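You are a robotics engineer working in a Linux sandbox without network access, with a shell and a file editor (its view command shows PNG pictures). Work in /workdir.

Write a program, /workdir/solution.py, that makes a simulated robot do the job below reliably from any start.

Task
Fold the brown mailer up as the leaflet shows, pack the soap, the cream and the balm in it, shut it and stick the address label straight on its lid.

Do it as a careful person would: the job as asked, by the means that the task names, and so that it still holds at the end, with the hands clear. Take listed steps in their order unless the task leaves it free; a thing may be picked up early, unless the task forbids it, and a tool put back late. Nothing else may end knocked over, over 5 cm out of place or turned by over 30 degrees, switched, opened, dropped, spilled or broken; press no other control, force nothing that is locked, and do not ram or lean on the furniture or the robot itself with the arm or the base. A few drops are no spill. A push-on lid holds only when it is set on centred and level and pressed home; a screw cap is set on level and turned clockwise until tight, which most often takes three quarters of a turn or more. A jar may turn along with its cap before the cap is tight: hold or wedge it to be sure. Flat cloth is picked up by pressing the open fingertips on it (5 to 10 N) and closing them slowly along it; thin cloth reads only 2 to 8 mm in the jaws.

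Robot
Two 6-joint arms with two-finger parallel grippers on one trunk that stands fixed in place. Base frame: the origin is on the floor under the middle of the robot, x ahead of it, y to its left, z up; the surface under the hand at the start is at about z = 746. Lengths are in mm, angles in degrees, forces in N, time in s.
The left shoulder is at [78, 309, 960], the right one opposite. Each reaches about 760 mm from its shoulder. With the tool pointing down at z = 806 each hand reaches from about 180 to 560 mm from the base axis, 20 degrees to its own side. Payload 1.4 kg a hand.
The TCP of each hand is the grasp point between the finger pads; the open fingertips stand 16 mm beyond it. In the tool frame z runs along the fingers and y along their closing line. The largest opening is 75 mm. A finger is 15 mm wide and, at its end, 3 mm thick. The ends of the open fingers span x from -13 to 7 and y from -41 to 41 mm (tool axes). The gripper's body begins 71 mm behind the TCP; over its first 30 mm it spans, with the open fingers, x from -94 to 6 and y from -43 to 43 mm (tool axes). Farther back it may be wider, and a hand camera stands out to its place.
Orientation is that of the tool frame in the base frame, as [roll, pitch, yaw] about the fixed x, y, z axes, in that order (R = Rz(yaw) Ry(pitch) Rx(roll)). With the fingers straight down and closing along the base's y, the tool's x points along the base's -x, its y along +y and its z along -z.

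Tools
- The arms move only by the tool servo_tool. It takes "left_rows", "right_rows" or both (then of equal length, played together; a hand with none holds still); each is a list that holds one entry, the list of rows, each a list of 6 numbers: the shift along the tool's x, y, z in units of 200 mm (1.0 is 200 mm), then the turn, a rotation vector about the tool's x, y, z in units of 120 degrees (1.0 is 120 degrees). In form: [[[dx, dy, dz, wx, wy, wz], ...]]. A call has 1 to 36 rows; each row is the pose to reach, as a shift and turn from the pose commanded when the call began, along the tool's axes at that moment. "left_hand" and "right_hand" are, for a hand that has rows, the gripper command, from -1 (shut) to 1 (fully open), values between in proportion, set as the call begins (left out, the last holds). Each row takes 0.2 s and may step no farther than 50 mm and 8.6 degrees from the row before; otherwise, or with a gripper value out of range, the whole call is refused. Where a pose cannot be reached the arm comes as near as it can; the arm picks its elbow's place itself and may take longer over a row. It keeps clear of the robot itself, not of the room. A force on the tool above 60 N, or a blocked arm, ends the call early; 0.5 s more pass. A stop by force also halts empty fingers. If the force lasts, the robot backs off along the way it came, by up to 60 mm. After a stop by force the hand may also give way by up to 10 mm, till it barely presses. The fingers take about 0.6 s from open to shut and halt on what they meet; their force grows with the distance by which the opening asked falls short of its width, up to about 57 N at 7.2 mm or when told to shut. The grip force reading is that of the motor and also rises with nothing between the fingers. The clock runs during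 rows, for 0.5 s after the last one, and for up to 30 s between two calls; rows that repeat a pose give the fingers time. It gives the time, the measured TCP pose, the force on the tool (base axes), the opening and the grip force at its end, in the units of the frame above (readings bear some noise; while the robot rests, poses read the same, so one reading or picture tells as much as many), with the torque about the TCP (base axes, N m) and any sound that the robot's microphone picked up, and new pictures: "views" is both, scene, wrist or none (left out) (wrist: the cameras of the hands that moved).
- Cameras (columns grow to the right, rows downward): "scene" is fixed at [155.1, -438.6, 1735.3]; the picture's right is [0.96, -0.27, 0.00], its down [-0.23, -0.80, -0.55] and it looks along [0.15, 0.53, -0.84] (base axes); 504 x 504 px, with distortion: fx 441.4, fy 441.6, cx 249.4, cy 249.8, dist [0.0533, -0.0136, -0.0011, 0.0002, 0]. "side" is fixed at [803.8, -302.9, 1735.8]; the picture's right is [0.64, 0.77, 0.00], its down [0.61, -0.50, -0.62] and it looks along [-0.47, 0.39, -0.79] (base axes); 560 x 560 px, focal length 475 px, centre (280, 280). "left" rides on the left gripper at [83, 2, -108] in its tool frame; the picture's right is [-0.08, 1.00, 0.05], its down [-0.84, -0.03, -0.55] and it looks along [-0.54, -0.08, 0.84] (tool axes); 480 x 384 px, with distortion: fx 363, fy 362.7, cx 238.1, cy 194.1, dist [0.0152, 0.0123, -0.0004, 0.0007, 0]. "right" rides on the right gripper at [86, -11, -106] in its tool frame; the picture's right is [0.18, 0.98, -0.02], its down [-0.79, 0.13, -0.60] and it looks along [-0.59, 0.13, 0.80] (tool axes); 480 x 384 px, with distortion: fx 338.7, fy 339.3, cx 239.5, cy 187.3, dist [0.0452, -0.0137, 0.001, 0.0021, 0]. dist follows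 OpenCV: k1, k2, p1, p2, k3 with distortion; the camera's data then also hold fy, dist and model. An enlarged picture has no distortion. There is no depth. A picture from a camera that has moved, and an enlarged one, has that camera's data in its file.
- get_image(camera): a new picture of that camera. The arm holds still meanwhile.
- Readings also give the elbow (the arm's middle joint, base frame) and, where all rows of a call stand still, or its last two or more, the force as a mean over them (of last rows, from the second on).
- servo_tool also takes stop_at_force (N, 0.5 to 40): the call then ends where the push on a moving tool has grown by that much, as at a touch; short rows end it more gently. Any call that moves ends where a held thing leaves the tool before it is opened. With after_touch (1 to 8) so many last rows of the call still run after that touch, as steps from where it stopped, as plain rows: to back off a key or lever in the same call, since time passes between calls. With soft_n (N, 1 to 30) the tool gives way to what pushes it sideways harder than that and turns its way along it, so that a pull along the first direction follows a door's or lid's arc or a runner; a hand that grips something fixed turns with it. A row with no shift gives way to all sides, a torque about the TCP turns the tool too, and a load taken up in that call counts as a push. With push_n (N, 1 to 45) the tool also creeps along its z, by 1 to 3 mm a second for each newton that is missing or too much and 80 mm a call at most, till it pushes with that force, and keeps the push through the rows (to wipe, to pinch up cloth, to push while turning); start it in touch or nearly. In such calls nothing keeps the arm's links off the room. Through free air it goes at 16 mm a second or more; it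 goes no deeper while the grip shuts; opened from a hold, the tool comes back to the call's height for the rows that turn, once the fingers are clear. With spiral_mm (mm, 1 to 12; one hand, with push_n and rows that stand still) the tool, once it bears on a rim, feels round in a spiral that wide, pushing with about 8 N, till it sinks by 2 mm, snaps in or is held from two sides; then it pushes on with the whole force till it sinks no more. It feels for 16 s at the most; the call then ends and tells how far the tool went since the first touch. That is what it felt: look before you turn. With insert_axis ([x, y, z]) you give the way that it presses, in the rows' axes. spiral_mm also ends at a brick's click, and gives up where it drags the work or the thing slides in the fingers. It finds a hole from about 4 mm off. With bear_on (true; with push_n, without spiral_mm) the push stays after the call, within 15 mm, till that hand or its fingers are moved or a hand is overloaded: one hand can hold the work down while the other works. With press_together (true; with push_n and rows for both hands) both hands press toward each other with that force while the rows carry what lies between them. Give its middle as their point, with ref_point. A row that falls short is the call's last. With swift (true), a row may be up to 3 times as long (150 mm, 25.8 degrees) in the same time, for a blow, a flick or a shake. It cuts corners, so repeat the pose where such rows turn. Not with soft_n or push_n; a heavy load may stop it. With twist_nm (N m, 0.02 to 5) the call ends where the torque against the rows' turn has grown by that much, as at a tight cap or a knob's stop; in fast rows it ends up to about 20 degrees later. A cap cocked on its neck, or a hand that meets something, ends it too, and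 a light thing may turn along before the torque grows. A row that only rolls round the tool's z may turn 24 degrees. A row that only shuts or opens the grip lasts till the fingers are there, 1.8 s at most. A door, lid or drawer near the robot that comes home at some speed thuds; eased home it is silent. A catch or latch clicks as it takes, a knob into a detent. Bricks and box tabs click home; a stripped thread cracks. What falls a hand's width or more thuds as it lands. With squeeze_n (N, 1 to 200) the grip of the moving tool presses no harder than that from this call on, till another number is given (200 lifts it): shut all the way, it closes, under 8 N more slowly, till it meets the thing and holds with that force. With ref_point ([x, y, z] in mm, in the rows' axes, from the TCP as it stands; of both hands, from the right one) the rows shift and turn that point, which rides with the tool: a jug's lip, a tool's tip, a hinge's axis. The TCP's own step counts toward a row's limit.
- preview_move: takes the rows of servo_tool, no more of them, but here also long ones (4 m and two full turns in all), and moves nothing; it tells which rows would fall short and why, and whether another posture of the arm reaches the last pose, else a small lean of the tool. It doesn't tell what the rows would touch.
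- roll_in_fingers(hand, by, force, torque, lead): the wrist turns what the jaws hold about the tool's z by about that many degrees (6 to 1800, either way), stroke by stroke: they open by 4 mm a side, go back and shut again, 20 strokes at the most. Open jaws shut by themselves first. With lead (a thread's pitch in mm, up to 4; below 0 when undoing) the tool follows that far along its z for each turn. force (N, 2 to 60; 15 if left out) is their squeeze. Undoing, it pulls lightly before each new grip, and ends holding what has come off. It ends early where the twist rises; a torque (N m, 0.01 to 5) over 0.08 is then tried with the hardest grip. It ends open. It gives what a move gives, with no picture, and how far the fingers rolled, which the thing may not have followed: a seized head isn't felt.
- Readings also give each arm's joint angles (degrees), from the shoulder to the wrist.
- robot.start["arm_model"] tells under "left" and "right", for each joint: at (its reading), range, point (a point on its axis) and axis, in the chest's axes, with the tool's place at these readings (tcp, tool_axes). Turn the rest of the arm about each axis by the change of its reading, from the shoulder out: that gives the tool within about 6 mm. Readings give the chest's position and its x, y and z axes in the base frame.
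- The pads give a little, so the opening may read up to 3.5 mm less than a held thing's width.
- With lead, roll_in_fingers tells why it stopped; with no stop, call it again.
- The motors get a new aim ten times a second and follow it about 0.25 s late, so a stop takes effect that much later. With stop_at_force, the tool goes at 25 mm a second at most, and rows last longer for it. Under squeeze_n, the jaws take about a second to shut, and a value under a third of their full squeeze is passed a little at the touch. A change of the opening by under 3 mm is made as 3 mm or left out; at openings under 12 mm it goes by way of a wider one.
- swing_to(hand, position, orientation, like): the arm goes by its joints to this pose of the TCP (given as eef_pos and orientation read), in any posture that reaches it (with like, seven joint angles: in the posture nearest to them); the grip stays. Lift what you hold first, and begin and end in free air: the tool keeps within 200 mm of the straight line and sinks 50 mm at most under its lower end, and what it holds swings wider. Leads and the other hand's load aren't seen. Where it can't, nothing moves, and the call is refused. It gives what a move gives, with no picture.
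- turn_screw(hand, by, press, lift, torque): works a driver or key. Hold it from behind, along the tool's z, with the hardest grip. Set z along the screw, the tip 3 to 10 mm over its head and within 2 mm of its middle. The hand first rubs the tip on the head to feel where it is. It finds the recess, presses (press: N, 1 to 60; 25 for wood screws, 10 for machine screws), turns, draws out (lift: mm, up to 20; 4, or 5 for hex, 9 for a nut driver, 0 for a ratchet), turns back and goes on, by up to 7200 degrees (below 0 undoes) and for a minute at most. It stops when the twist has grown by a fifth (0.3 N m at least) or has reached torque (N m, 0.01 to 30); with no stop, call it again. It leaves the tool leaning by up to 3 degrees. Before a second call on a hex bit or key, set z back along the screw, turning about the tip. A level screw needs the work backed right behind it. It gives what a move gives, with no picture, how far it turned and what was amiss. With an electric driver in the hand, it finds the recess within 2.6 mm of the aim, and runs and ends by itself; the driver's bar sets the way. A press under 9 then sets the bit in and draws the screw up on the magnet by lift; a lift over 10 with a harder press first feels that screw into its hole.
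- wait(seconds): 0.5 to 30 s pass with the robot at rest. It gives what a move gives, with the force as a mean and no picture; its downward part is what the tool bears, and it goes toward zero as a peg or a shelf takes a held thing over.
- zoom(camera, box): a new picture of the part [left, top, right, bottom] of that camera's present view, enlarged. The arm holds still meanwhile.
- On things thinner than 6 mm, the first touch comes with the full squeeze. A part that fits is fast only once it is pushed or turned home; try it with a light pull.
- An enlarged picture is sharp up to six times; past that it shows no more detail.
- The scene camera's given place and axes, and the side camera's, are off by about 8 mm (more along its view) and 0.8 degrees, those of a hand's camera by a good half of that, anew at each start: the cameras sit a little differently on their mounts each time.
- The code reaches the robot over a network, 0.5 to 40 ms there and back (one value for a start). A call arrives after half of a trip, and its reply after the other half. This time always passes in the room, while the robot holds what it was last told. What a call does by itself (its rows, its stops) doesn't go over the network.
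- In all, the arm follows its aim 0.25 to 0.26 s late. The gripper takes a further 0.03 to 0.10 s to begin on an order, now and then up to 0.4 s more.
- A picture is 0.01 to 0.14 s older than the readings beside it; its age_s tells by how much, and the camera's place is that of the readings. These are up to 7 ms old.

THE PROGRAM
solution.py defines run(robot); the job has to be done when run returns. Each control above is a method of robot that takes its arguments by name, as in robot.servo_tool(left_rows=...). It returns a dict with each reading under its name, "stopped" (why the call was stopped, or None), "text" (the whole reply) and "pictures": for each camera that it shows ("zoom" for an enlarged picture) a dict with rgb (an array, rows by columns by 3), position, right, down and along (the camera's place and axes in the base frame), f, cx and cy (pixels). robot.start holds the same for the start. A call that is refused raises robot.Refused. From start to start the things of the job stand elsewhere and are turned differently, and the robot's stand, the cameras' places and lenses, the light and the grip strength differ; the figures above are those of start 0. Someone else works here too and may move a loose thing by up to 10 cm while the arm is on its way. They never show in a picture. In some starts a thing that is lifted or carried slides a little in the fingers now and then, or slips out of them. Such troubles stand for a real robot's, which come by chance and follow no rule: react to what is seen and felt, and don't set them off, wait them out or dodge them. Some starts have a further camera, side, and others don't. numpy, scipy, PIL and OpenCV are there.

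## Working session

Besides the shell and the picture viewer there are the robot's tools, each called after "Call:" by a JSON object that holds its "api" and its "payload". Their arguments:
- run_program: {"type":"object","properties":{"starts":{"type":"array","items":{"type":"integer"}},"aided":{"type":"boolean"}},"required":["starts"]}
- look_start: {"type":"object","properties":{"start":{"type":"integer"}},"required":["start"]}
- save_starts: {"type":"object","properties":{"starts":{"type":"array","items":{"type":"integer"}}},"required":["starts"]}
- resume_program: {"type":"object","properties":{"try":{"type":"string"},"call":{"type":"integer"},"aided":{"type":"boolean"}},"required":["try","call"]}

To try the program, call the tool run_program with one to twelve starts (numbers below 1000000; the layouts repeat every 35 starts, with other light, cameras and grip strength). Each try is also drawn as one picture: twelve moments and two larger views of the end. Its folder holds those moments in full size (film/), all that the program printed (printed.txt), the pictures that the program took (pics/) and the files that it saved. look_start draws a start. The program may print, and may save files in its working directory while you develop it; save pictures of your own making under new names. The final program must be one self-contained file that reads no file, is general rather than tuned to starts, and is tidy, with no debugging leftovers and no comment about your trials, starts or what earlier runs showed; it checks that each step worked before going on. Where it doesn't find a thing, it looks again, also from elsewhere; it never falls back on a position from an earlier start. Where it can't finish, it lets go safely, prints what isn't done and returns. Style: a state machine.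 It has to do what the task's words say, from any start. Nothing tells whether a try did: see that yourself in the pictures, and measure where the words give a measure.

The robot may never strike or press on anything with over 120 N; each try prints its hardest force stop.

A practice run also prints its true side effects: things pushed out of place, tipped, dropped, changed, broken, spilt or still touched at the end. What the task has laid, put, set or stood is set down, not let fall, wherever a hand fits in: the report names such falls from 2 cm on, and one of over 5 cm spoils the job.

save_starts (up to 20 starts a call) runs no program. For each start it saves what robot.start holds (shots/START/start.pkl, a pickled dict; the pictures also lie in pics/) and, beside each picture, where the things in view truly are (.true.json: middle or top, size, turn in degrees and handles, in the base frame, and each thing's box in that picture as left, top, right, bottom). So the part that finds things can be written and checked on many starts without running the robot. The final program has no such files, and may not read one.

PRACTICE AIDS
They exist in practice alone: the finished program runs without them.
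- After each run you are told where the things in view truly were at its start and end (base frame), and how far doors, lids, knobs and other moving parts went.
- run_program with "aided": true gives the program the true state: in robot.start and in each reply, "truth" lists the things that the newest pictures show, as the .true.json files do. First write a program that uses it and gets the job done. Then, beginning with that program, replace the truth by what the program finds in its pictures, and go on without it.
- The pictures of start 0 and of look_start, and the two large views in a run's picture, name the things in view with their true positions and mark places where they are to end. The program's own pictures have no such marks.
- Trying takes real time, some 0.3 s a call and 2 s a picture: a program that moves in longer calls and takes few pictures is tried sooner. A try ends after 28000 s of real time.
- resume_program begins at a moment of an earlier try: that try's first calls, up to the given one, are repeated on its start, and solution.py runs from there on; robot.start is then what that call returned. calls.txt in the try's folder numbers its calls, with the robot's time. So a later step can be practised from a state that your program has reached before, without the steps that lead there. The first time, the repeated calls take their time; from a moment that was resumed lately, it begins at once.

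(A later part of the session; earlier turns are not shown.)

```bash
cd /workdir && cat > tools/t15.py <<'E'
from data import *
job=job_of('066_start31',1); job.obstacles={}; job.angles={}
def grasp(lean, angle=0.0, yaw=0.0, opening=THICK,roll=40,u=28):
    self=job
    tipping = self.place @ placed(0, 0, yaw) @ folded({"bottom": angle})["bottom"] @ inv(self.place)
    return tipping @ fork(self.flap_rim('left', u, 0, roll), 1, opening, 90, lean, depth=24)
B=np.arange(-10,46,5)
for y in (0,40,70,95):
  for x in (380,400,420,445):
    out=[]
    for yaw in (-16,-8,0,8):
        job.place=placed(x,y,yaw); turn=folding_turn(y)-yaw
        S=np.array([job.strain('left',[grasp(b,*k) for b in B],{},THICK,['left inner'],False) for k in ((0,0),(32,0),(65,0),(22,turn))])
        i=S[:3].max(0).argmin(); j=S.max(0).argmin()
        out.append('%3d %.1f |%3d %s'%(B[i],S[:3,i].max(),B[j],S[:,j].round(1)))
    print(y,x,'   '.join(out))
E
cd tools; python3 t15.py | tr -s ' '
```

```text
0 380 -5 0.2 | -5 [0. 0. 0.2 0. ] 0 0.0 | 0 [0. 0. 0. 0.] 10 0.1 | 10 [0. 0. 0.1 0. ] 30 4.3 | 30 [4. 0. 4.3 0. ]
0 400 -5 0.4 | -5 [0.4 0. 0.2 0. ] 0 0.0 | 0 [0. 0. 0. 0.] 10 0.0 | 10 [0. 0. 0. 0.] 20 0.3 | 20 [0. 0. 0.3 0. ]
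0 420 -10 0.5 |-10 [0. 0. 0.5 0. ] -5 0.1 | -5 [0. 0. 0.1 0. ] 0 0.0 | 0 [0. 0. 0. 0.] 15 0.1 | 15 [0. 0. 0.1 0. ]
0 445 -10 10.9 |-10 [10.9 0. 0.5 0. ] -5 0.1 | -5 [0. 0. 0.1 0. ] 0 0.0 | 0 [0. 0. 0. 0.] 10 0.0 | 10 [0. 0. 0. 0.]
40 380 -5 0.5 | 0 [4.4 0. 0.2 4.3] 0 0.0 | 5 [0.6 0. 0. 0.8] 5 0.0 | 10 [0.1 0. 0. 0.3] 30 4.4 | 30 [4.4 0. 4.3 0. ]
40 400 -10 0.7 |-10 [0. 0. 0.7 0.4] -5 0.2 | -5 [0. 0. 0.2 0.1] 5 0.0 | 5 [0. 0. 0. 0.] 15 0.4 | 15 [0. 0. 0.4 0. ]
40 420 -10 0.7 |-10 [0.6 0. 0.7 0. ] -5 0.1 | -5 [0. 0. 0.1 0. ] 0 0.0 | 0 [0. 0. 0. 0.] 15 0.1 | 15 [0.1 0. 0. 0. ]
40 445 -10 10.9 |-10 [10.9 0. 0.6 0. ] -5 0.4 | -5 [0.4 0. 0.1 0. ] 0 0.0 | 0 [0. 0. 0. 0.] 10 0.0 | 10 [0. 0. 0. 0.]
70 380 -10 0.9 | 0 [5.1 0. 0.2 5.6] 0 0.3 | 10 [4.8 0. 0. 4.7] 0 0.0 | 15 [4.1 0. 0. 4.2] -5 4.2 | 25 [4.2 0. 4.6 0. ]
70 400 -10 0.9 |-10 [0.5 0. 0.9 4.6] -5 0.4 | 0 [0.7 0. 0.1 4.1] 0 0.0 | 5 [0.1 0. 0. 0.7] 15 0.4 | 15 [0.3 0. 0.4 0. ]
70 420 -10 10.9 |-10 [10.9 0. 0.8 0.1] -5 0.4 | -5 [0.3 0. 0.4 0. ] 0 0.0 | 0 [0. 0. 0. 0.] 10 0.0 | 10 [0. 0. 0. 0.]
70 445 -10 10.9 |-10 [10.9 0. 0.8 0. ] -10 0.5 |-10 [0. 0. 0.5 0. ] 0 0.1 | 0 [0.1 0. 0. 0. ] 5 0.0 | 5 [0. 0. 0. 0.]
95 380 -10 0.8 | -5 [4.4 0. 0.5 6.5] -5 0.5 | 10 [5.3 0. 0. 5.4] 0 0.1 | 15 [4.4 0. 0. 4.8] -5 4.0 | 25 [4.5 0. 4.5 0.4]
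95 400 -10 4.0 |-10 [4. 0. 0.8 5.2] -5 0.5 | 0 [4.1 0. 0.2 4.7] 0 0.1 | 10 [4.2 0. 0. 0.8] 0 0.4 | 15 [0.6 0. 0.4 0.3]
95 420 -10 10.9 |-10 [10.9 0. 0.9 0.6] -5 0.7 | -5 [0.7 0. 0.5 0.4] 0 0.0 | 0 [0. 0. 0. 0.1] 5 0.0 | 5 [0. 0. 0. 0.]
95 445 -10 10.9 |-10 [10.9 0. 0.9 0. ] -10 0.7 |-10 [0.4 0. 0.7 0. ] -5 0.1 | -5 [0. 0. 0.1 0. ] 0 0.0 | 0 [0. 0. 0. 0.]
```

```bash
cd /workdir && cat > /tmp/e.py <<'E'
import sys; sys.path.insert(0,'/workdir/tools')
from ed import *
between('h_walls','def folding_turn','\n\nclass','''def turned_for_folding(x, y):
    """The farther left the blank lies, the more it is turned and moved off for the left hand to get under its lid."""
    return placed(np.clip(392 + 0.33 * y, x, x + 40), y, np.clip(13 + 0.13 * y, 4, 24))
''')
sub('h_walls','''        turn = folding_turn(self.place[1, 3]) - heading_of(self.place)

        def grasp(lean, angle=0.0, yaw=0.0, opening=THICK):
            tipping = self.place @ placed(0, 0, yaw) @ folded''','''        turned = turned_for_folding(*self.place[:2, 3])

        def grasp(lean, angle=0.0, share=0.0, opening=THICK):
            tipping = blend(self.place, turned, share) @ folded''')
sub('h_walls','grasp(b, 22, turn)','grasp(b, 22, 1)')
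sub('h_walls','grasp(lean, 22, k * turn)','grasp(lean, 22, k)')
sub('h_walls','self.place = self.place @ placed(0, 0, turn)','self.place = turned')
sub('n_job','''            cost = (self.crowding(spots, 0) + self.crowding(spots, folding_turn(y))) / 2
''','''            turned = np.array([turned_for_folding(x, y) for x in spots[:, 0]])
            cost = (self.crowding(spots, 0) + self.crowding(turned[:, :3, 3], heading_of(turned[0]), ELBOW_ROOM[:-1])) / 2
''')
sub('n_job','def crowding(self, spots, yaw):','def crowding(self, spots, yaw, wishes=ELBOW_ROOM):')
sub('n_job','for name, room, weight in ELBOW_ROOM)','for name, room, weight in wishes)')
E
python3 /tmp/e.py; X=a tools/mm 0 3 20 22 25 34 32; grep -A3 "folding place" /tmp/mm_32.txt | cut -c1-200;  tail -5 /tmp/mm_32.txt | cut -c1-200
```

```text
0 [ 15. 400. 70.] -> front 
3 [ 26.4 380. 95. ] -> front 
20 [ 13.2 385. 55. ] -> front 
22 [ 18.7 385. 80. ] -> front 
25 [ 17.7 385. 80. ] -> front 
34 [ 20. 405. 90.] -> front 
 align : FAILURE the left hand cannot reach its next pose ['state_align', 'slide', 'go', 'play', 'rows']
32 [ 3.5 445. -60. ] -> align 
[11 22s] folding place [  3.5 445.  -60. ]
[16 25s] slide left 120/8/180 0.29
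[16 25s] FAILURE the left hand cannot reach its next pose ['state_align', 'slide', 'go', 'play', 'rows']
[18 25s] wall 1 cpu 1
[11 22s] folding place [  3.5 445.  -60. ]
[16 25s] slide left 120/8/180 0.29
[16 25s] FAILURE the left hand cannot reach its next pose ['state_align', 'slide', 'go', 'play', 'rows']
[18 25s] wall 1 cpu 1
```

```bash
cd /workdir && cat > /tmp/e.py <<'E'
import sys; sys.path.insert(0,'/workdir/tools')
from ed import *
sub('f_moves','''            strain = np.max([self.strain(hand, stop.poses(turns), self.angles, mate=False)
                             for stop in stops[::4] + stops[-1:]], 0)''','''            ends = [Stop(apply(p, s * (nook + outward)) + 30 * EZ, EZ, self.angles) for p in (stages[0], stages[-1])]
            strain = np.max([self.strain(hand, stop.poses(turns), self.angles, mate=False) for stop in stops[::4] + ends], 0)''')
sub('f_moves','''            stops = [Stop(apply(p, s * nook), EZ''','''            stops = [Stop(apply(p, nook * (s, s, 1)), EZ''')
sub('f_moves','apply(p, s * (nook + outward))','apply(p, (nook + outward) * (s, s, 1))')
E
python3 /tmp/e.py; X=a tools/mm 32 13 8
```

```text
32 [ 3.5 445. -60. ] -> front 
13 [ 2.2 435. -45. ] -> front 
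8 [ 0.7 390. -80. ] -> front 
```

```bash
cd /workdir && for n in $(seq 0 34); do echo -n "$n:"; grep -A1 "CHECKPOINT back" /tmp/mm_$n.txt | grep hold | head -1 | sed 's/.*right//' | tr '\n' ' '; done; echo; python3 tools/show.py 066_start117 -c 2 -s 500 -n 127 130
```

```text
0: -80/30/100 0.28 1: -40/20/140 0.03 2: -40/20/140 0.00 3: -180/0/140 0.55 4: -40/10/140 0.21 5: -40/10/140 0.30 6: -40/10/140 0.21 7: -20/20/160 0.59 8: -40/20/140 0.07 9: -40/20/140 0.00 10: -30/10/150 0.45 11: -60/20/120 0.09 12: -180/0/140 0.61 13: -30/10/150 0.39 14: -40/20/140 0.00 15: -40/10/140 0.21 16: -30/10/150 0.39 17: -40/20/140 0.30 18: -60/20/120 0.09 19: -30/20/150 0.16 20: -100/30/80 0.28 21: -40/20/140 0.00 22: -180/0/140 0.55 23: -50/10/130 0.58 24: -30/20/150 0.15 25: -80/20/100 0.37 26: -40/10/140 0.21 27: -30/20/150 0.15 28: -180/0/130 0.77 29: -40/20/140 0.00 30: -50/20/130 0.26 31: -30/10/150 0.39 32: -40/10/140 0.25 33: -20/10/160 0.74 34: -90/30/90 0.28 
/workdir/runs/066_start117 2
```

View /workdir/view/a.png

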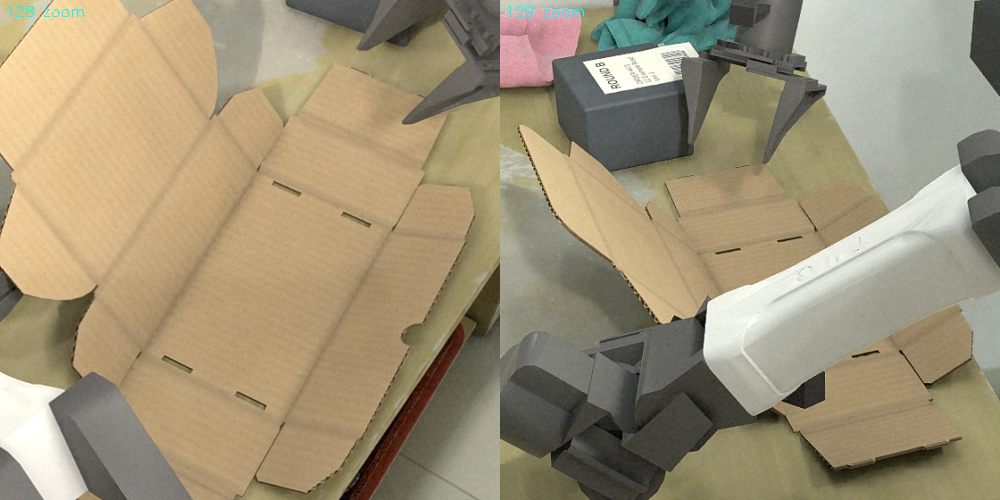

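```bash
cd /workdir && python3 - <<'E'
import pickle,numpy as np
np.set_printoptions(precision=1,suppress=True)
for n,a,b in ((117,123,127),(31,123,127),(115,128,136)):
    L=pickle.load(open(f'/workdir/runs/066_start{n}/log.pkl','rb'))
    for e in L[a:b]:
        r=e['reply']
        if 'right_contact_force' in r and e['tool']!='zoom' and e['tool']!='get_image': print(n,e['n'],e['tool'],r['right_contact_force'],r['right_torque'],e['q']['right'][0],(e['pose']['right']@[0,0,16,1])[:3],(e['goal']['right']@[0,0,16,1])[:3])
E
```

```text
117 125 servo_tool [-19.9, 6.1, 37.1] [-4.35, 0.36, -2.53] [-17.8  28.4 123.9  13.8  59.7 111.1] [ 450.3 -304.8   50.2] [ 442.2 -303.9    6. ]
117 126 servo_tool [-2.7, 1.4, 7.9] [-0.94, 0.04, -0.42] [-15.8  27.1 124.3  14.6  66.5 108.4] [ 444.5 -309.    41.8] [ 442.2 -303.9    6. ]
117 127 swing_to [0.1, 0.7, 2.6] [-0.33, 0.01, -0.14] [-15.6  26.9 124.3  14.7  66.6 108.5] [ 444.9 -308.2   42.9] [ 444.5 -308.1   41.8]
31 124 servo_tool [-1.8, -0.6, 1.2] [-0.04, -0.01, 0.04] [ 4.4 49.4 87.4 50.4 83.4 29.1] [ 413.8 -225.2    3.7] [ 414.3 -224.9    4.1]
31 125 servo_tool [4.3, 2.7, 33.0] [-0.49, 0.08, 0.17] [ 4.2 50.4 88.  49.2 84.  29. ] [ 412.  -228.3   -5.1] [ 414.3 -224.9    4.1]
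31 126 servo_tool [3.6, 2.2, 31.4] [-0.37, 0.03, 0.15] [ 4.3 50.5 88.  49.3 84.1 29.1] [ 411.4 -228.6   -5.7] [ 414.3 -224.9    4.1]
31 127 servo_tool [2.4, 2.6, 31.2] [-0.28, -0.06, 0.14] [ 4.3 50.4 88.1 49.1 84.1 29.1] [ 411.5 -228.8   -5.7] [ 414.3 -224.9    4.1]
115 129 servo_tool [-0.2, 0.3, 1.5] [-0.04, 0.02, 0.03] [13.2 57.3 70.6 61.4 86.  20.1] [ 437.8 -161.3    4.7] [ 438.6 -160.7    4.1]
115 130 servo_tool [-1.2, -1.5, 31.8] [0.23, -0.23, 0.16] [13.3 58.5 71.  60.3 86.3 20. ] [ 435.7 -162.7   -6. ] [ 438.6 -160.7    4.1]
115 131 servo_tool [2.0, -0.2, 31.4] [0.06, -0.23, 0.16] [13.2 58.4 71.3 60.2 86.3 20. ] [ 434.7 -162.8   -5.8] [ 438.6 -160.7    4.1]
115 132 servo_tool [0.8, 1.0, 30.6] [-0.1, -0.16, 0.25] [13.2 58.4 71.2 60.4 86.2 19.6] [ 434.4 -163.    -5.8] [ 438.6 -160.7    4.1]
115 133 servo_tool [1.2, -0.2, 30.4] [-0.11, -0.11, 0.27] [13.2 58.4 71.2 60.4 86.2 19.6] [ 434.4 -163.    -5.8] [ 438.6 -160.7    4.1]
115 134 servo_tool [0.1, 0.5, 30.8] [-0.12, -0.15, 0.12] [13.2 58.4 71.2 60.4 86.2 19.6] [ 434.4 -163.    -5.8] [ 438.6 -160.7    4.1]
115 135 servo_tool [1.1, 0.2, 32.4] [-0.09, -0.1, 0.12] [13.2 58.4 71.2 60.4 86.2 19.6] [ 434.4 -163.    -5.8] [ 438.6 -160.7    4.1]
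115 136 servo_tool [0.6, 0.0, 32.3] [-0.08, -0.18, 0.11] [13.2 58.4 71.2 60.4 86.2 19.6] [ 434.4 -163.    -5.8] [ 438.6 -160.7    4.1]
```

```bash
cd /workdir/tools && python3 - <<'E'
from data import *
L=load('066_start117'); job=job_of('066_start117',-1); e=L[124]; T=all_truth(L)
a=job.arms['right']; c,r,_=body_spheres(a,e['pose']['right'],72)
F=np.array(e['reply']['right_contact_force']); M=np.array(e['reply']['right_torque'])*1000
p0=e['pose']['right'][:3,3]+np.cross(F,M)/(F@F); print(p0,unit(F))
print(np.c_[c,r][-21:][[0,1,2,3,-5,-4,-3,-2,-1]])
for n,t in T.items():
    if 'centre' in t and t['centre'][1]<-250: print(n,apply(job.W,np.array(t['centre'])),t.get('size'),t.get('yaw'))
print(job.obstacles['feeder'].place[:3,3],heading_of(job.obstacles['feeder'].place))
E
```

```text
[ 429.2 -428.3   74.5] [-0.5  0.1  0.9]
[[ 390.7 -386.   130.4   30. ]
 [ 380.9 -398.3  155.9   30. ]
 [ 376.5 -409.1  105.6   17. ]
 [ 444.3 -299.9  209.9   21. ]
 [ 291.7 -386.2  330.4   38. ]
 [ 323.7 -396.4  292.7   38. ]
 [ 355.6 -406.5  255.    44. ]
 [ 370.6 -411.1  182.6   40. ]
 [ 428.3 -429.7  195.7   48. ]]
address label [ 493.1 -443.8   75.5] [76.0, 114.0, 0.0] -80.0
label feeder [ 519.2 -440.3   37.5] [120.0, 118.0, 75.0] -80.0
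teal t-shirt [ 427.9 -683.7   36.5] None None
[ 523.6 -439.6   37. ] 9.557935853861132
```

```bash
cd /workdir && cat > exp/job.py <<'E'
def main(robot):
    DEV['patience']=1; job=revive(Job,robot); job.run()
E
tools/mm 0 28
```

```text
 wing right : q[ 19 28 107 15 32 -53] margin 30 plate 207 table 92 mate 115 lid 2 boxes [37, 120, 172, 44, 25, 504]
 label : FAILURE there is no free way for the right hand ['state_label', 'stick_label', 'park', 'go', 'route']
 label : FAILURE there is no free way for the right hand ['state_label', 'stick_label', 'park', 'go', 'route']
0 [ 15. 400. 70.] -> label 
 flap left : FAILURE the right hand cannot reach its next pose ['state_flap', 'take_front', 'release', 'lift_off', 'line', 'play', 'rows']
 wing right : q[ 21 30 104 12 34 -50] margin 32 plate 213 table 92 mate 117 tuck 1 boxes [37, 116, 244, 44, 30, 418]
 label : FAILURE the left hand has no room to slide the mailer ['state_label', 'stick_label', 'slide']
28 [ 29.8 435. 95. ] -> label 
```

```bash
cd /workdir && sed -n '/^class Chain/,$p' src/a_kin.py; grep -B4 FAILURE /tmp/mm_0.txt | head -6 | cut -c1-220;  grep -B3 FAILURE /tmp/mm_28.txt | cut -c1-200
```

```text
class Chain:
    """Forward and inverse kinematics of one arm, from the model that the robot gives."""

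    def __init__(self, start, hand):
        m = start["arm_model"][hand]
        chest = frame(np.array(start["chest axes"], float).T, start["chest position"])
        self.at = np.array(m["at"], float)[JOINTS]
        self.low, self.high = np.array(m["range"], float)[JOINTS].T
        self.points = apply(chest, np.array(m["point"], float)[JOINTS])
        self.axes = unit(np.array(m["axis"], float)[JOINTS] @ chest[:3, :3].T)
        tool = chest @ frame(np.array(m["tool_axes"], float).T, m["tcp"])
        self.tool = frame(Rotation.from_matrix(tool[:3, :3]).as_matrix(), tool[:3, 3])

    def links(self, q):
        """The tool's pose, and a point and the direction of each joint's axis; leading axes of q broadcast."""
        a = np.radians(q - self.at)[..., None, None]
        k = np.swapaxes(np.cross(self.axes[:, None], np.eye(3)), 1, 2)
        t = np.tile(np.eye(4), a.shape)
        t[..., :3, :3] += np.sin(a) * k + (1 - np.cos(a)) * (k @ k)
        t[..., :3, 3:] = self.points[..., None] - t[..., :3, :3] @ self.points[..., None]
        for i in range(1, 6):
            t[..., i, :, :] = t[..., i - 1, :, :] @ t[..., i, :, :]
        points = t[..., :3, :3] @ self.points[..., None] + t[..., :3, 3:]
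        return t[..., 5, :, :] @ self.tool, points[..., 0], (t[..., :3, :3] @ self.axes[..., None])[..., 0]

    def jacobian(self, q):
        t, points, axes = self.links(q)
        return t, np.vstack([np.cross(axes, t[:3, 3] - points).T * math.pi / 180, axes.T])

    def solve(self, target, q):
        """Joint angles nearest to the pose, and by how much (mm plus degrees) they miss it."""
        q = np.array(q, float)
        weight = vec(1, 1, 1, 3, 3, 3)
        for _ in range(60):
            t, jac = self.jacobian(q)
            err = gap(t, target)
            if np.abs(err).max() < 0.01:
                break
            jac = jac * weight[:, None]
            step = np.linalg.solve(jac.T @ jac + 0.02 * np.eye(6), jac.T @ (err * weight))
            q = np.clip(q + step * min(1.0, 20 / np.abs(step).max()), self.low, self.high)
        return q, float(np.linalg.norm(err))

    def posture(self, poses):
        """Closed-form joint angles for many tool poses, with the places of elbow, forearm end and wrist."""
        base, shoulder, elbow, fore, pivot, _ = self.points
        upper, lower = np.linalg.norm(elbow - shoulder), np.linalg.norm(fore - elbow)
        centre = pivot + self.axes[4] * ((fore - pivot) @ self.axes[4])
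        bend = math.degrees(math.acos((elbow - shoulder) @ (fore - elbow) / upper / lower)) - self.at[2]
        x, z = poses[..., :3, 0], poses[..., :3, 2]
        wrist = poses[..., :3, :3] @ apply(inv(self.tool), centre) + poses[..., :3, 3]
        out = unit((wrist - base) * vec(1, 1, 0))
        side = np.cross(EZ, out)
        lean = (z * side).sum(-1)
        link = unit(z - lean[..., None] * side)
        end = wrist - np.linalg.norm(centre - fore) * link
        root = base + out * np.hypot(*(shoulder - base)[:2]) + EZ * (shoulder - base)[2]
        far = np.linalg.norm(end - root, axis=-1)
        lift = (np.arctan2(((end - root) * out).sum(-1), (end - root)[..., 2])
                - np.arccos(np.clip((upper ** 2 + far ** 2 - lower ** 2) / (2 * upper * far), -1, 1)))
        fold = np.degrees(np.arccos(np.clip((far ** 2 - upper ** 2 - lower ** 2) / (2 * upper * lower), -1, 1)))
        fold = np.where(fold > 8, fold - bend, -90)
        pitch = np.degrees(np.arctan2((link * out).sum(-1), link[..., 2]))
        rest = np.cross(side, link)
        roll = np.arctan2((x * np.cross(z, rest)).sum(-1), (x * rest).sum(-1))
        mirror = self.axes[0, 2]
        q = np.stack([mirror * np.degrees(np.arctan2(out[..., 1], out[..., 0])), np.degrees(lift), fold,
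                      wrap(pitch - np.degrees(lift) - fold), 90 - mirror * np.degrees(np.arcsin(lean)),
                      mirror * np.degrees(roll)], -1)
        knee = root + upper * (np.sin(lift)[..., None] * out + np.cos(lift)[..., None] * EZ)
        return q, np.stack([root, knee, end, wrist, wrist - 62 * rest], -2)

    def margin(self, q):
        return np.minimum(q - self.low, self.high - q).min(-1)
[404 630s] laid r at [-36.7   0.   83. ] err [0. 0. 0.] F [ 0.5  0.  -0.3] w 2 TRUE 
[406 630s] plan left ['180/11/-144'] [0.3]
[410 639s] released r at [-61.2   0.   86.7] err [0. 0. 0.] F [ 0.5  0.  -0.3] w 20.00 TRUE 
[412 639s] search right False [12. 12.] [0 0]
[412 639s] FAILURE there is no free way for the right hand ['state_label', 'stick_label', 'park', 'go', 'route']
--
[123 212s] left front ear l at [-32.6  57.5  13.8] err [0. 0. 0.] F [0.5 0.4 0.3] w 2 TRUE 
[125 214s] left front ear l at [-16.9 114.   14.4] err [0. 0. 0.] F [0.5 0.4 0.3] w 2 TRUE 
[130 217s] == CHECKPOINT flap left TRUE 
[131 218s] FAILURE the right hand cannot reach its next pose ['state_flap', 'take_front', 'release', 'lift_off', 'line', 'play', 'rows']
--
[407 618s] found address label [ 467. -269.   75.] 43.00 [114.  76.   0.]
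[407 618s] label plan (-1, 10) 40 55 45 1.94
[407 618s] slide left -180/0/180 2.81
[407 618s] FAILURE the left hand has no room to slide the mailer ['state_label', 'stick_label', 'slide']
```

```bash
cd /workdir && cat > /tmp/e.py <<'E'
import sys; sys.path.insert(0,'/workdir/tools')
from ed import *
sub('c_rig','''            pose = tip_pose(apply(pose, TIP), self.true_pose(q + 0.6 * (inside - q), 0.0)[:3, :3])
''','''            tip, turn = apply(pose, TIP), self.true_pose(q + 0.6 * (inside - q), 0.0)[:3, :3]
            too_far = q[2] < -50
            pose = tip_pose(tip, rot(unit(np.cross(EZ, self.chain.points[0] - tip)), 4) @ pose[:3, :3] if too_far else turn)
''')
sub('c_rig','if -25 < self.chain.margin(q) < 1:','if -25 < self.chain.margin(q) < 1 or q[2] < -50:')
sub('m_label','''        self.park("right")
        self.lift_off("left")
''','''        self.lift_off("left")
        for hand in HANDS:
            self.park(hand)
''')
sub('m_label','0.8 * (turn > 0)','2.5 * (turn > 0)')
sub('m_label','70, 46)','70, 50)')
between('f_moves','            stops = [Stop(apply(p, nook *','            pushes[hand] =','''            middle = stages[len(stages) // 2][:3, :3]

            def at(place, out=0.0):
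                point = apply(place, (nook + out * (outward + 30 * EZ)) * (s, s, 1))
                return Stop(point, EZ, self.angles).poses(place[:3, :3] @ middle.T @ turns)

            checks = [at(p) for p in stages[::4]] + [at(stages[0], 1), at(stages[-1], 1)]
            strain = np.max([self.strain(hand, poses, self.angles, mate=False) for poses in checks], 0)
            best = np.argmin(3 * strain ** 2 + 8 * turns[:, 2, 2] + turns[:, 0, 0] / 2)
            note("slide", hand, lean_of(turns[best]), strain[best])  # TRACE
            if strain[best] >= 1.3:
                raise Failure(f"the {hand} hand has no room to slide the mailer")
            path = paths[hand] = [at(p)[best] for p in stages]
''')
E
python3 /tmp/e.py; tools/mm 0 28 32 13; grep -h -E "label plan|slide [lr]" /tmp/mm_{0,28,32,13}.txt
```

```text
 wing right : q[ 19 28 107 15 32 -53] margin 30 plate 207 table 92 mate 115 lid 2 boxes [37, 120, 172, 44, 25, 504]
0 [ 15. 400. 70.] -> label 
 flap left : FAILURE the right hand cannot reach its next pose ['state_flap', 'take_front', 'release', 'lift_off', 'line', 'play', 'rows']
 wing right : q[ 21 30 104 12 34 -50] margin 32 plate 213 table 92 mate 117 tuck 1 boxes [37, 116, 244, 44, 30, 418]
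 label : FAILURE the left hand has no room to slide the mailer ['state_label', 'stick_label', 'slide']
28 [ 29.8 435. 95. ] -> label 
32 [ 3.5 445. -60. ] -> label 
 label : FAILURE the left hand has no room to slide the mailer ['state_label', 'stick_label', 'slide']
 label : FAILURE the left hand has no room to slide the mailer ['state_label', 'stick_label', 'slide']
13 [ 2.2 435. -45. ] -> label 
[16 24s] slide left 120/8/180 0.29
[17 29s] slide right 120/8/180 0.29
[398 615s] label plan (1, 20) 40 50 0 0.88
[16 22s] slide left 120/8/180 0.29
[17 25s] slide right -120/8/180 0.29
[407 618s] label plan (-1, 10) 40 55 45 3.64
[407 618s] slide left -180/0/180 2.81
[16 25s] slide left -150/8/180 0.30
[17 29s] slide right 120/8/180 0.29
[396 615s] label plan (1, -10) 60 55 0 0.12
[16 30s] slide left 180/16/120 0.27
[17 37s] slide right 120/8/180 0.29
[397 626s] label plan (-1, 10) 55 55 30 3.32
[397 626s] slide left -180/0/180 2.81
[405 638s] label plan (-1, 10) 55 55 30 3.32
[405 638s] slide left -180/0/180 2.81
```

```bash
cd /workdir && cat > tools/mk.py <<'E'
from data import *
def mock_job(n,k=-1):
    f=sorted(glob.glob(f'/tmp/mock/{n}/ck_*.pkl'),key=os.path.getmtime)
    f=f[k] if k<0 else f'/tmp/mock/{n}/ck_{k}.pkl'
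    job=Job.__new__(Job); job.__dict__.update(thaw(pickle.load(open(f,'rb'))[1])); job.arms=job.rig.arms; return job
E
cd tools; python3 - <<'E'
from mk import *
job=mock_job(13); print(job.state,job.angles,job.place[:3,3],heading_of(job.place),job.label.place[:3,3],heading_of(job.label.place))
p=tip_pose(apply(job.place,(DEPTH+9,70,50)),leaning(0,0,180)); print(why(job,'left',p,job.angles))
job.obstacles.pop('label',0)
for w in (1,-1):
  for b in range(-50,51,10):
    T=range(40,71,10)
    a=np.max([job.strain('right',[job.at_feeder(w,b,t,28,*k) for t in T],job.angles,28,PANELS,False) for k in ((10,-11),(-45,90))],0)
    c=np.max([job.strain('right',[job.at_lid(w,b,t,*k) for t in T],job.angles,28,PANELS,False) for k in ((75, 90), (97, 18), (124, 20))],0)
    print(w,b,a,c)
job=mock_job(28,130); a=job.arms['right']; g=shifted(a.goal,14*EZ); print(a.wanted,a.posture(g)[0],a.joints(g),a.joints(a.relaxed(g,1)),a.chain.low)
E
```

```text
('label',) {'bottom': 0, 'front': 90, 'back': 88, 'right outer': 90.0, 'right top': 90.0, 'right inner': 90.0, 'left back ear': 90.0, 'right back ear': 90.0, 'left front ear': 90.0, 'right front ear': 90.0, 'left outer': 90.0, 'left top': 90.0, 'left inner': 90.0, 'left wing': 90, 'right wing': 90, 'tuck': 90, 'lid': 90} [387.  25.   0.] -1.3387918573663672e-06 [ 416. -419.   75.] 14.999999999999998
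q[25 55 61 64 90 25] margin 24 plate 173 table 70 mate 432 lid 4 boxes [37, 587, 134, 395, 178]
1 -50 [8.5 7.6 6.6 5.5] [0.  0.  4.2 6.1]
1 -40 [8.6 8.7 7.8 6.5] [0.  0.  4.3 5.7]
1 -30 [7.9 8.6 8.1 8.6] [0.  0.  4.1 5.4]
1 -20 [7.  7.5 8.1 8.6] [0.  0.  0.8 5.4]
1 -10 [6.1 6.3 6.5 6.5] [0.  0.  0.8 5.3]
1 0 [5.3 5.3 5.2 5.5] [0.  0.  0.7 5.4]
1 10 [4.6 4.6 4.3 6.1] [0.  0.  0.8 5.6]
1 20 [4.1 4.1 4.6 7. ] [0.3 0.1 1.5 5.7]
1 30 [0.8 4.2 5.4 7.6] [10.9  5.   4.8  6.1]
1 40 [0.7 4.  5.7 7.4] [10.9 10.9 10.9 10.9]
1 50 [0.5 0.9 5.4 6.8] [10.9 10.9 10.9 10.9]
-1 -50 [5.5 5.5 5.7 6.2] [4.5 4.1 4.5 5.4]
-1 -40 [4.1 2.2 4.  4.4] [4.6 4.3 4.2 5.3]
-1 -30 [1.8 2.1 2.2 2.9] [4.8 4.5 4.5 6.4]
-1 -20 [1.2 1.5 1.9 2.1] [5.2 5.  4.6 5.9]
-1 -10 [0.8 1.  1.5 4.2] [5.7 5.6 5.2 5.8]
-1 0 [0.2 0.5 1.  1.4] [6.3 6.3 6.2 5.8]
-1 10 [0.  0.  0.4 0.8] [7.1 7.3 7.5 7.6]
-1 20 [0.  0.2 0.6 4.3] [7.8 8.3 8.5 8.5]
-1 30 [0.3 0.8 4.1 5.9] [8.6 8.6 8.1 7.1]
-1 40 [0.7 4.1 4.9 7.1] [8.6 7.8 6.9 5.9]
-1 50 [0.9 4.3 6.  8. ] [10.9 10.9 10.9 10.9]
[22.4 80.5 21.9 77.2 89.7 48.5] [  22.5   83.2  -90.4 -173.    89.7   48.5] [ 22.5 203.7  17.6 -42.3  89.7  48.5] [ 22.5  40.1 123.1 -36.3  89.7  48.5] [-148.  -88.    2.  -88.    2. -118.]
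```

```bash
cd /workdir && cat > /tmp/e.py <<'E'
import sys; sys.path.insert(0,'/workdir/tools')
from ed import *
sub('c_rig','''        exact = self.posture(pose)[0]
''','''        exact = self.posture(pose)[0]
        if exact[2] < -50:
            return exact
''')
sub('f_moves','''[self.strain(hand, poses, self.angles, mate=False) for poses in checks], 0)''','''[self.strain(hand, poses, self.angles, 0, PANELS if i else (), False)
                             for i, poses in enumerate(checks)], 0)''')
sub('m_label','DEPTH + 9, 70','DEPTH + 11, 70')
E
python3 /tmp/e.py; tools/mm 28 13
```

```text
 wing right : q[ 21 30 104 12 34 -50] margin 32 plate 213 table 92 mate 117 tuck 1 boxes [37, 116, 244, 44, 30, 418]
28 [ 29.8 435. 95. ] -> label 
13 [ 2.2 435. -45. ] -> label 
```

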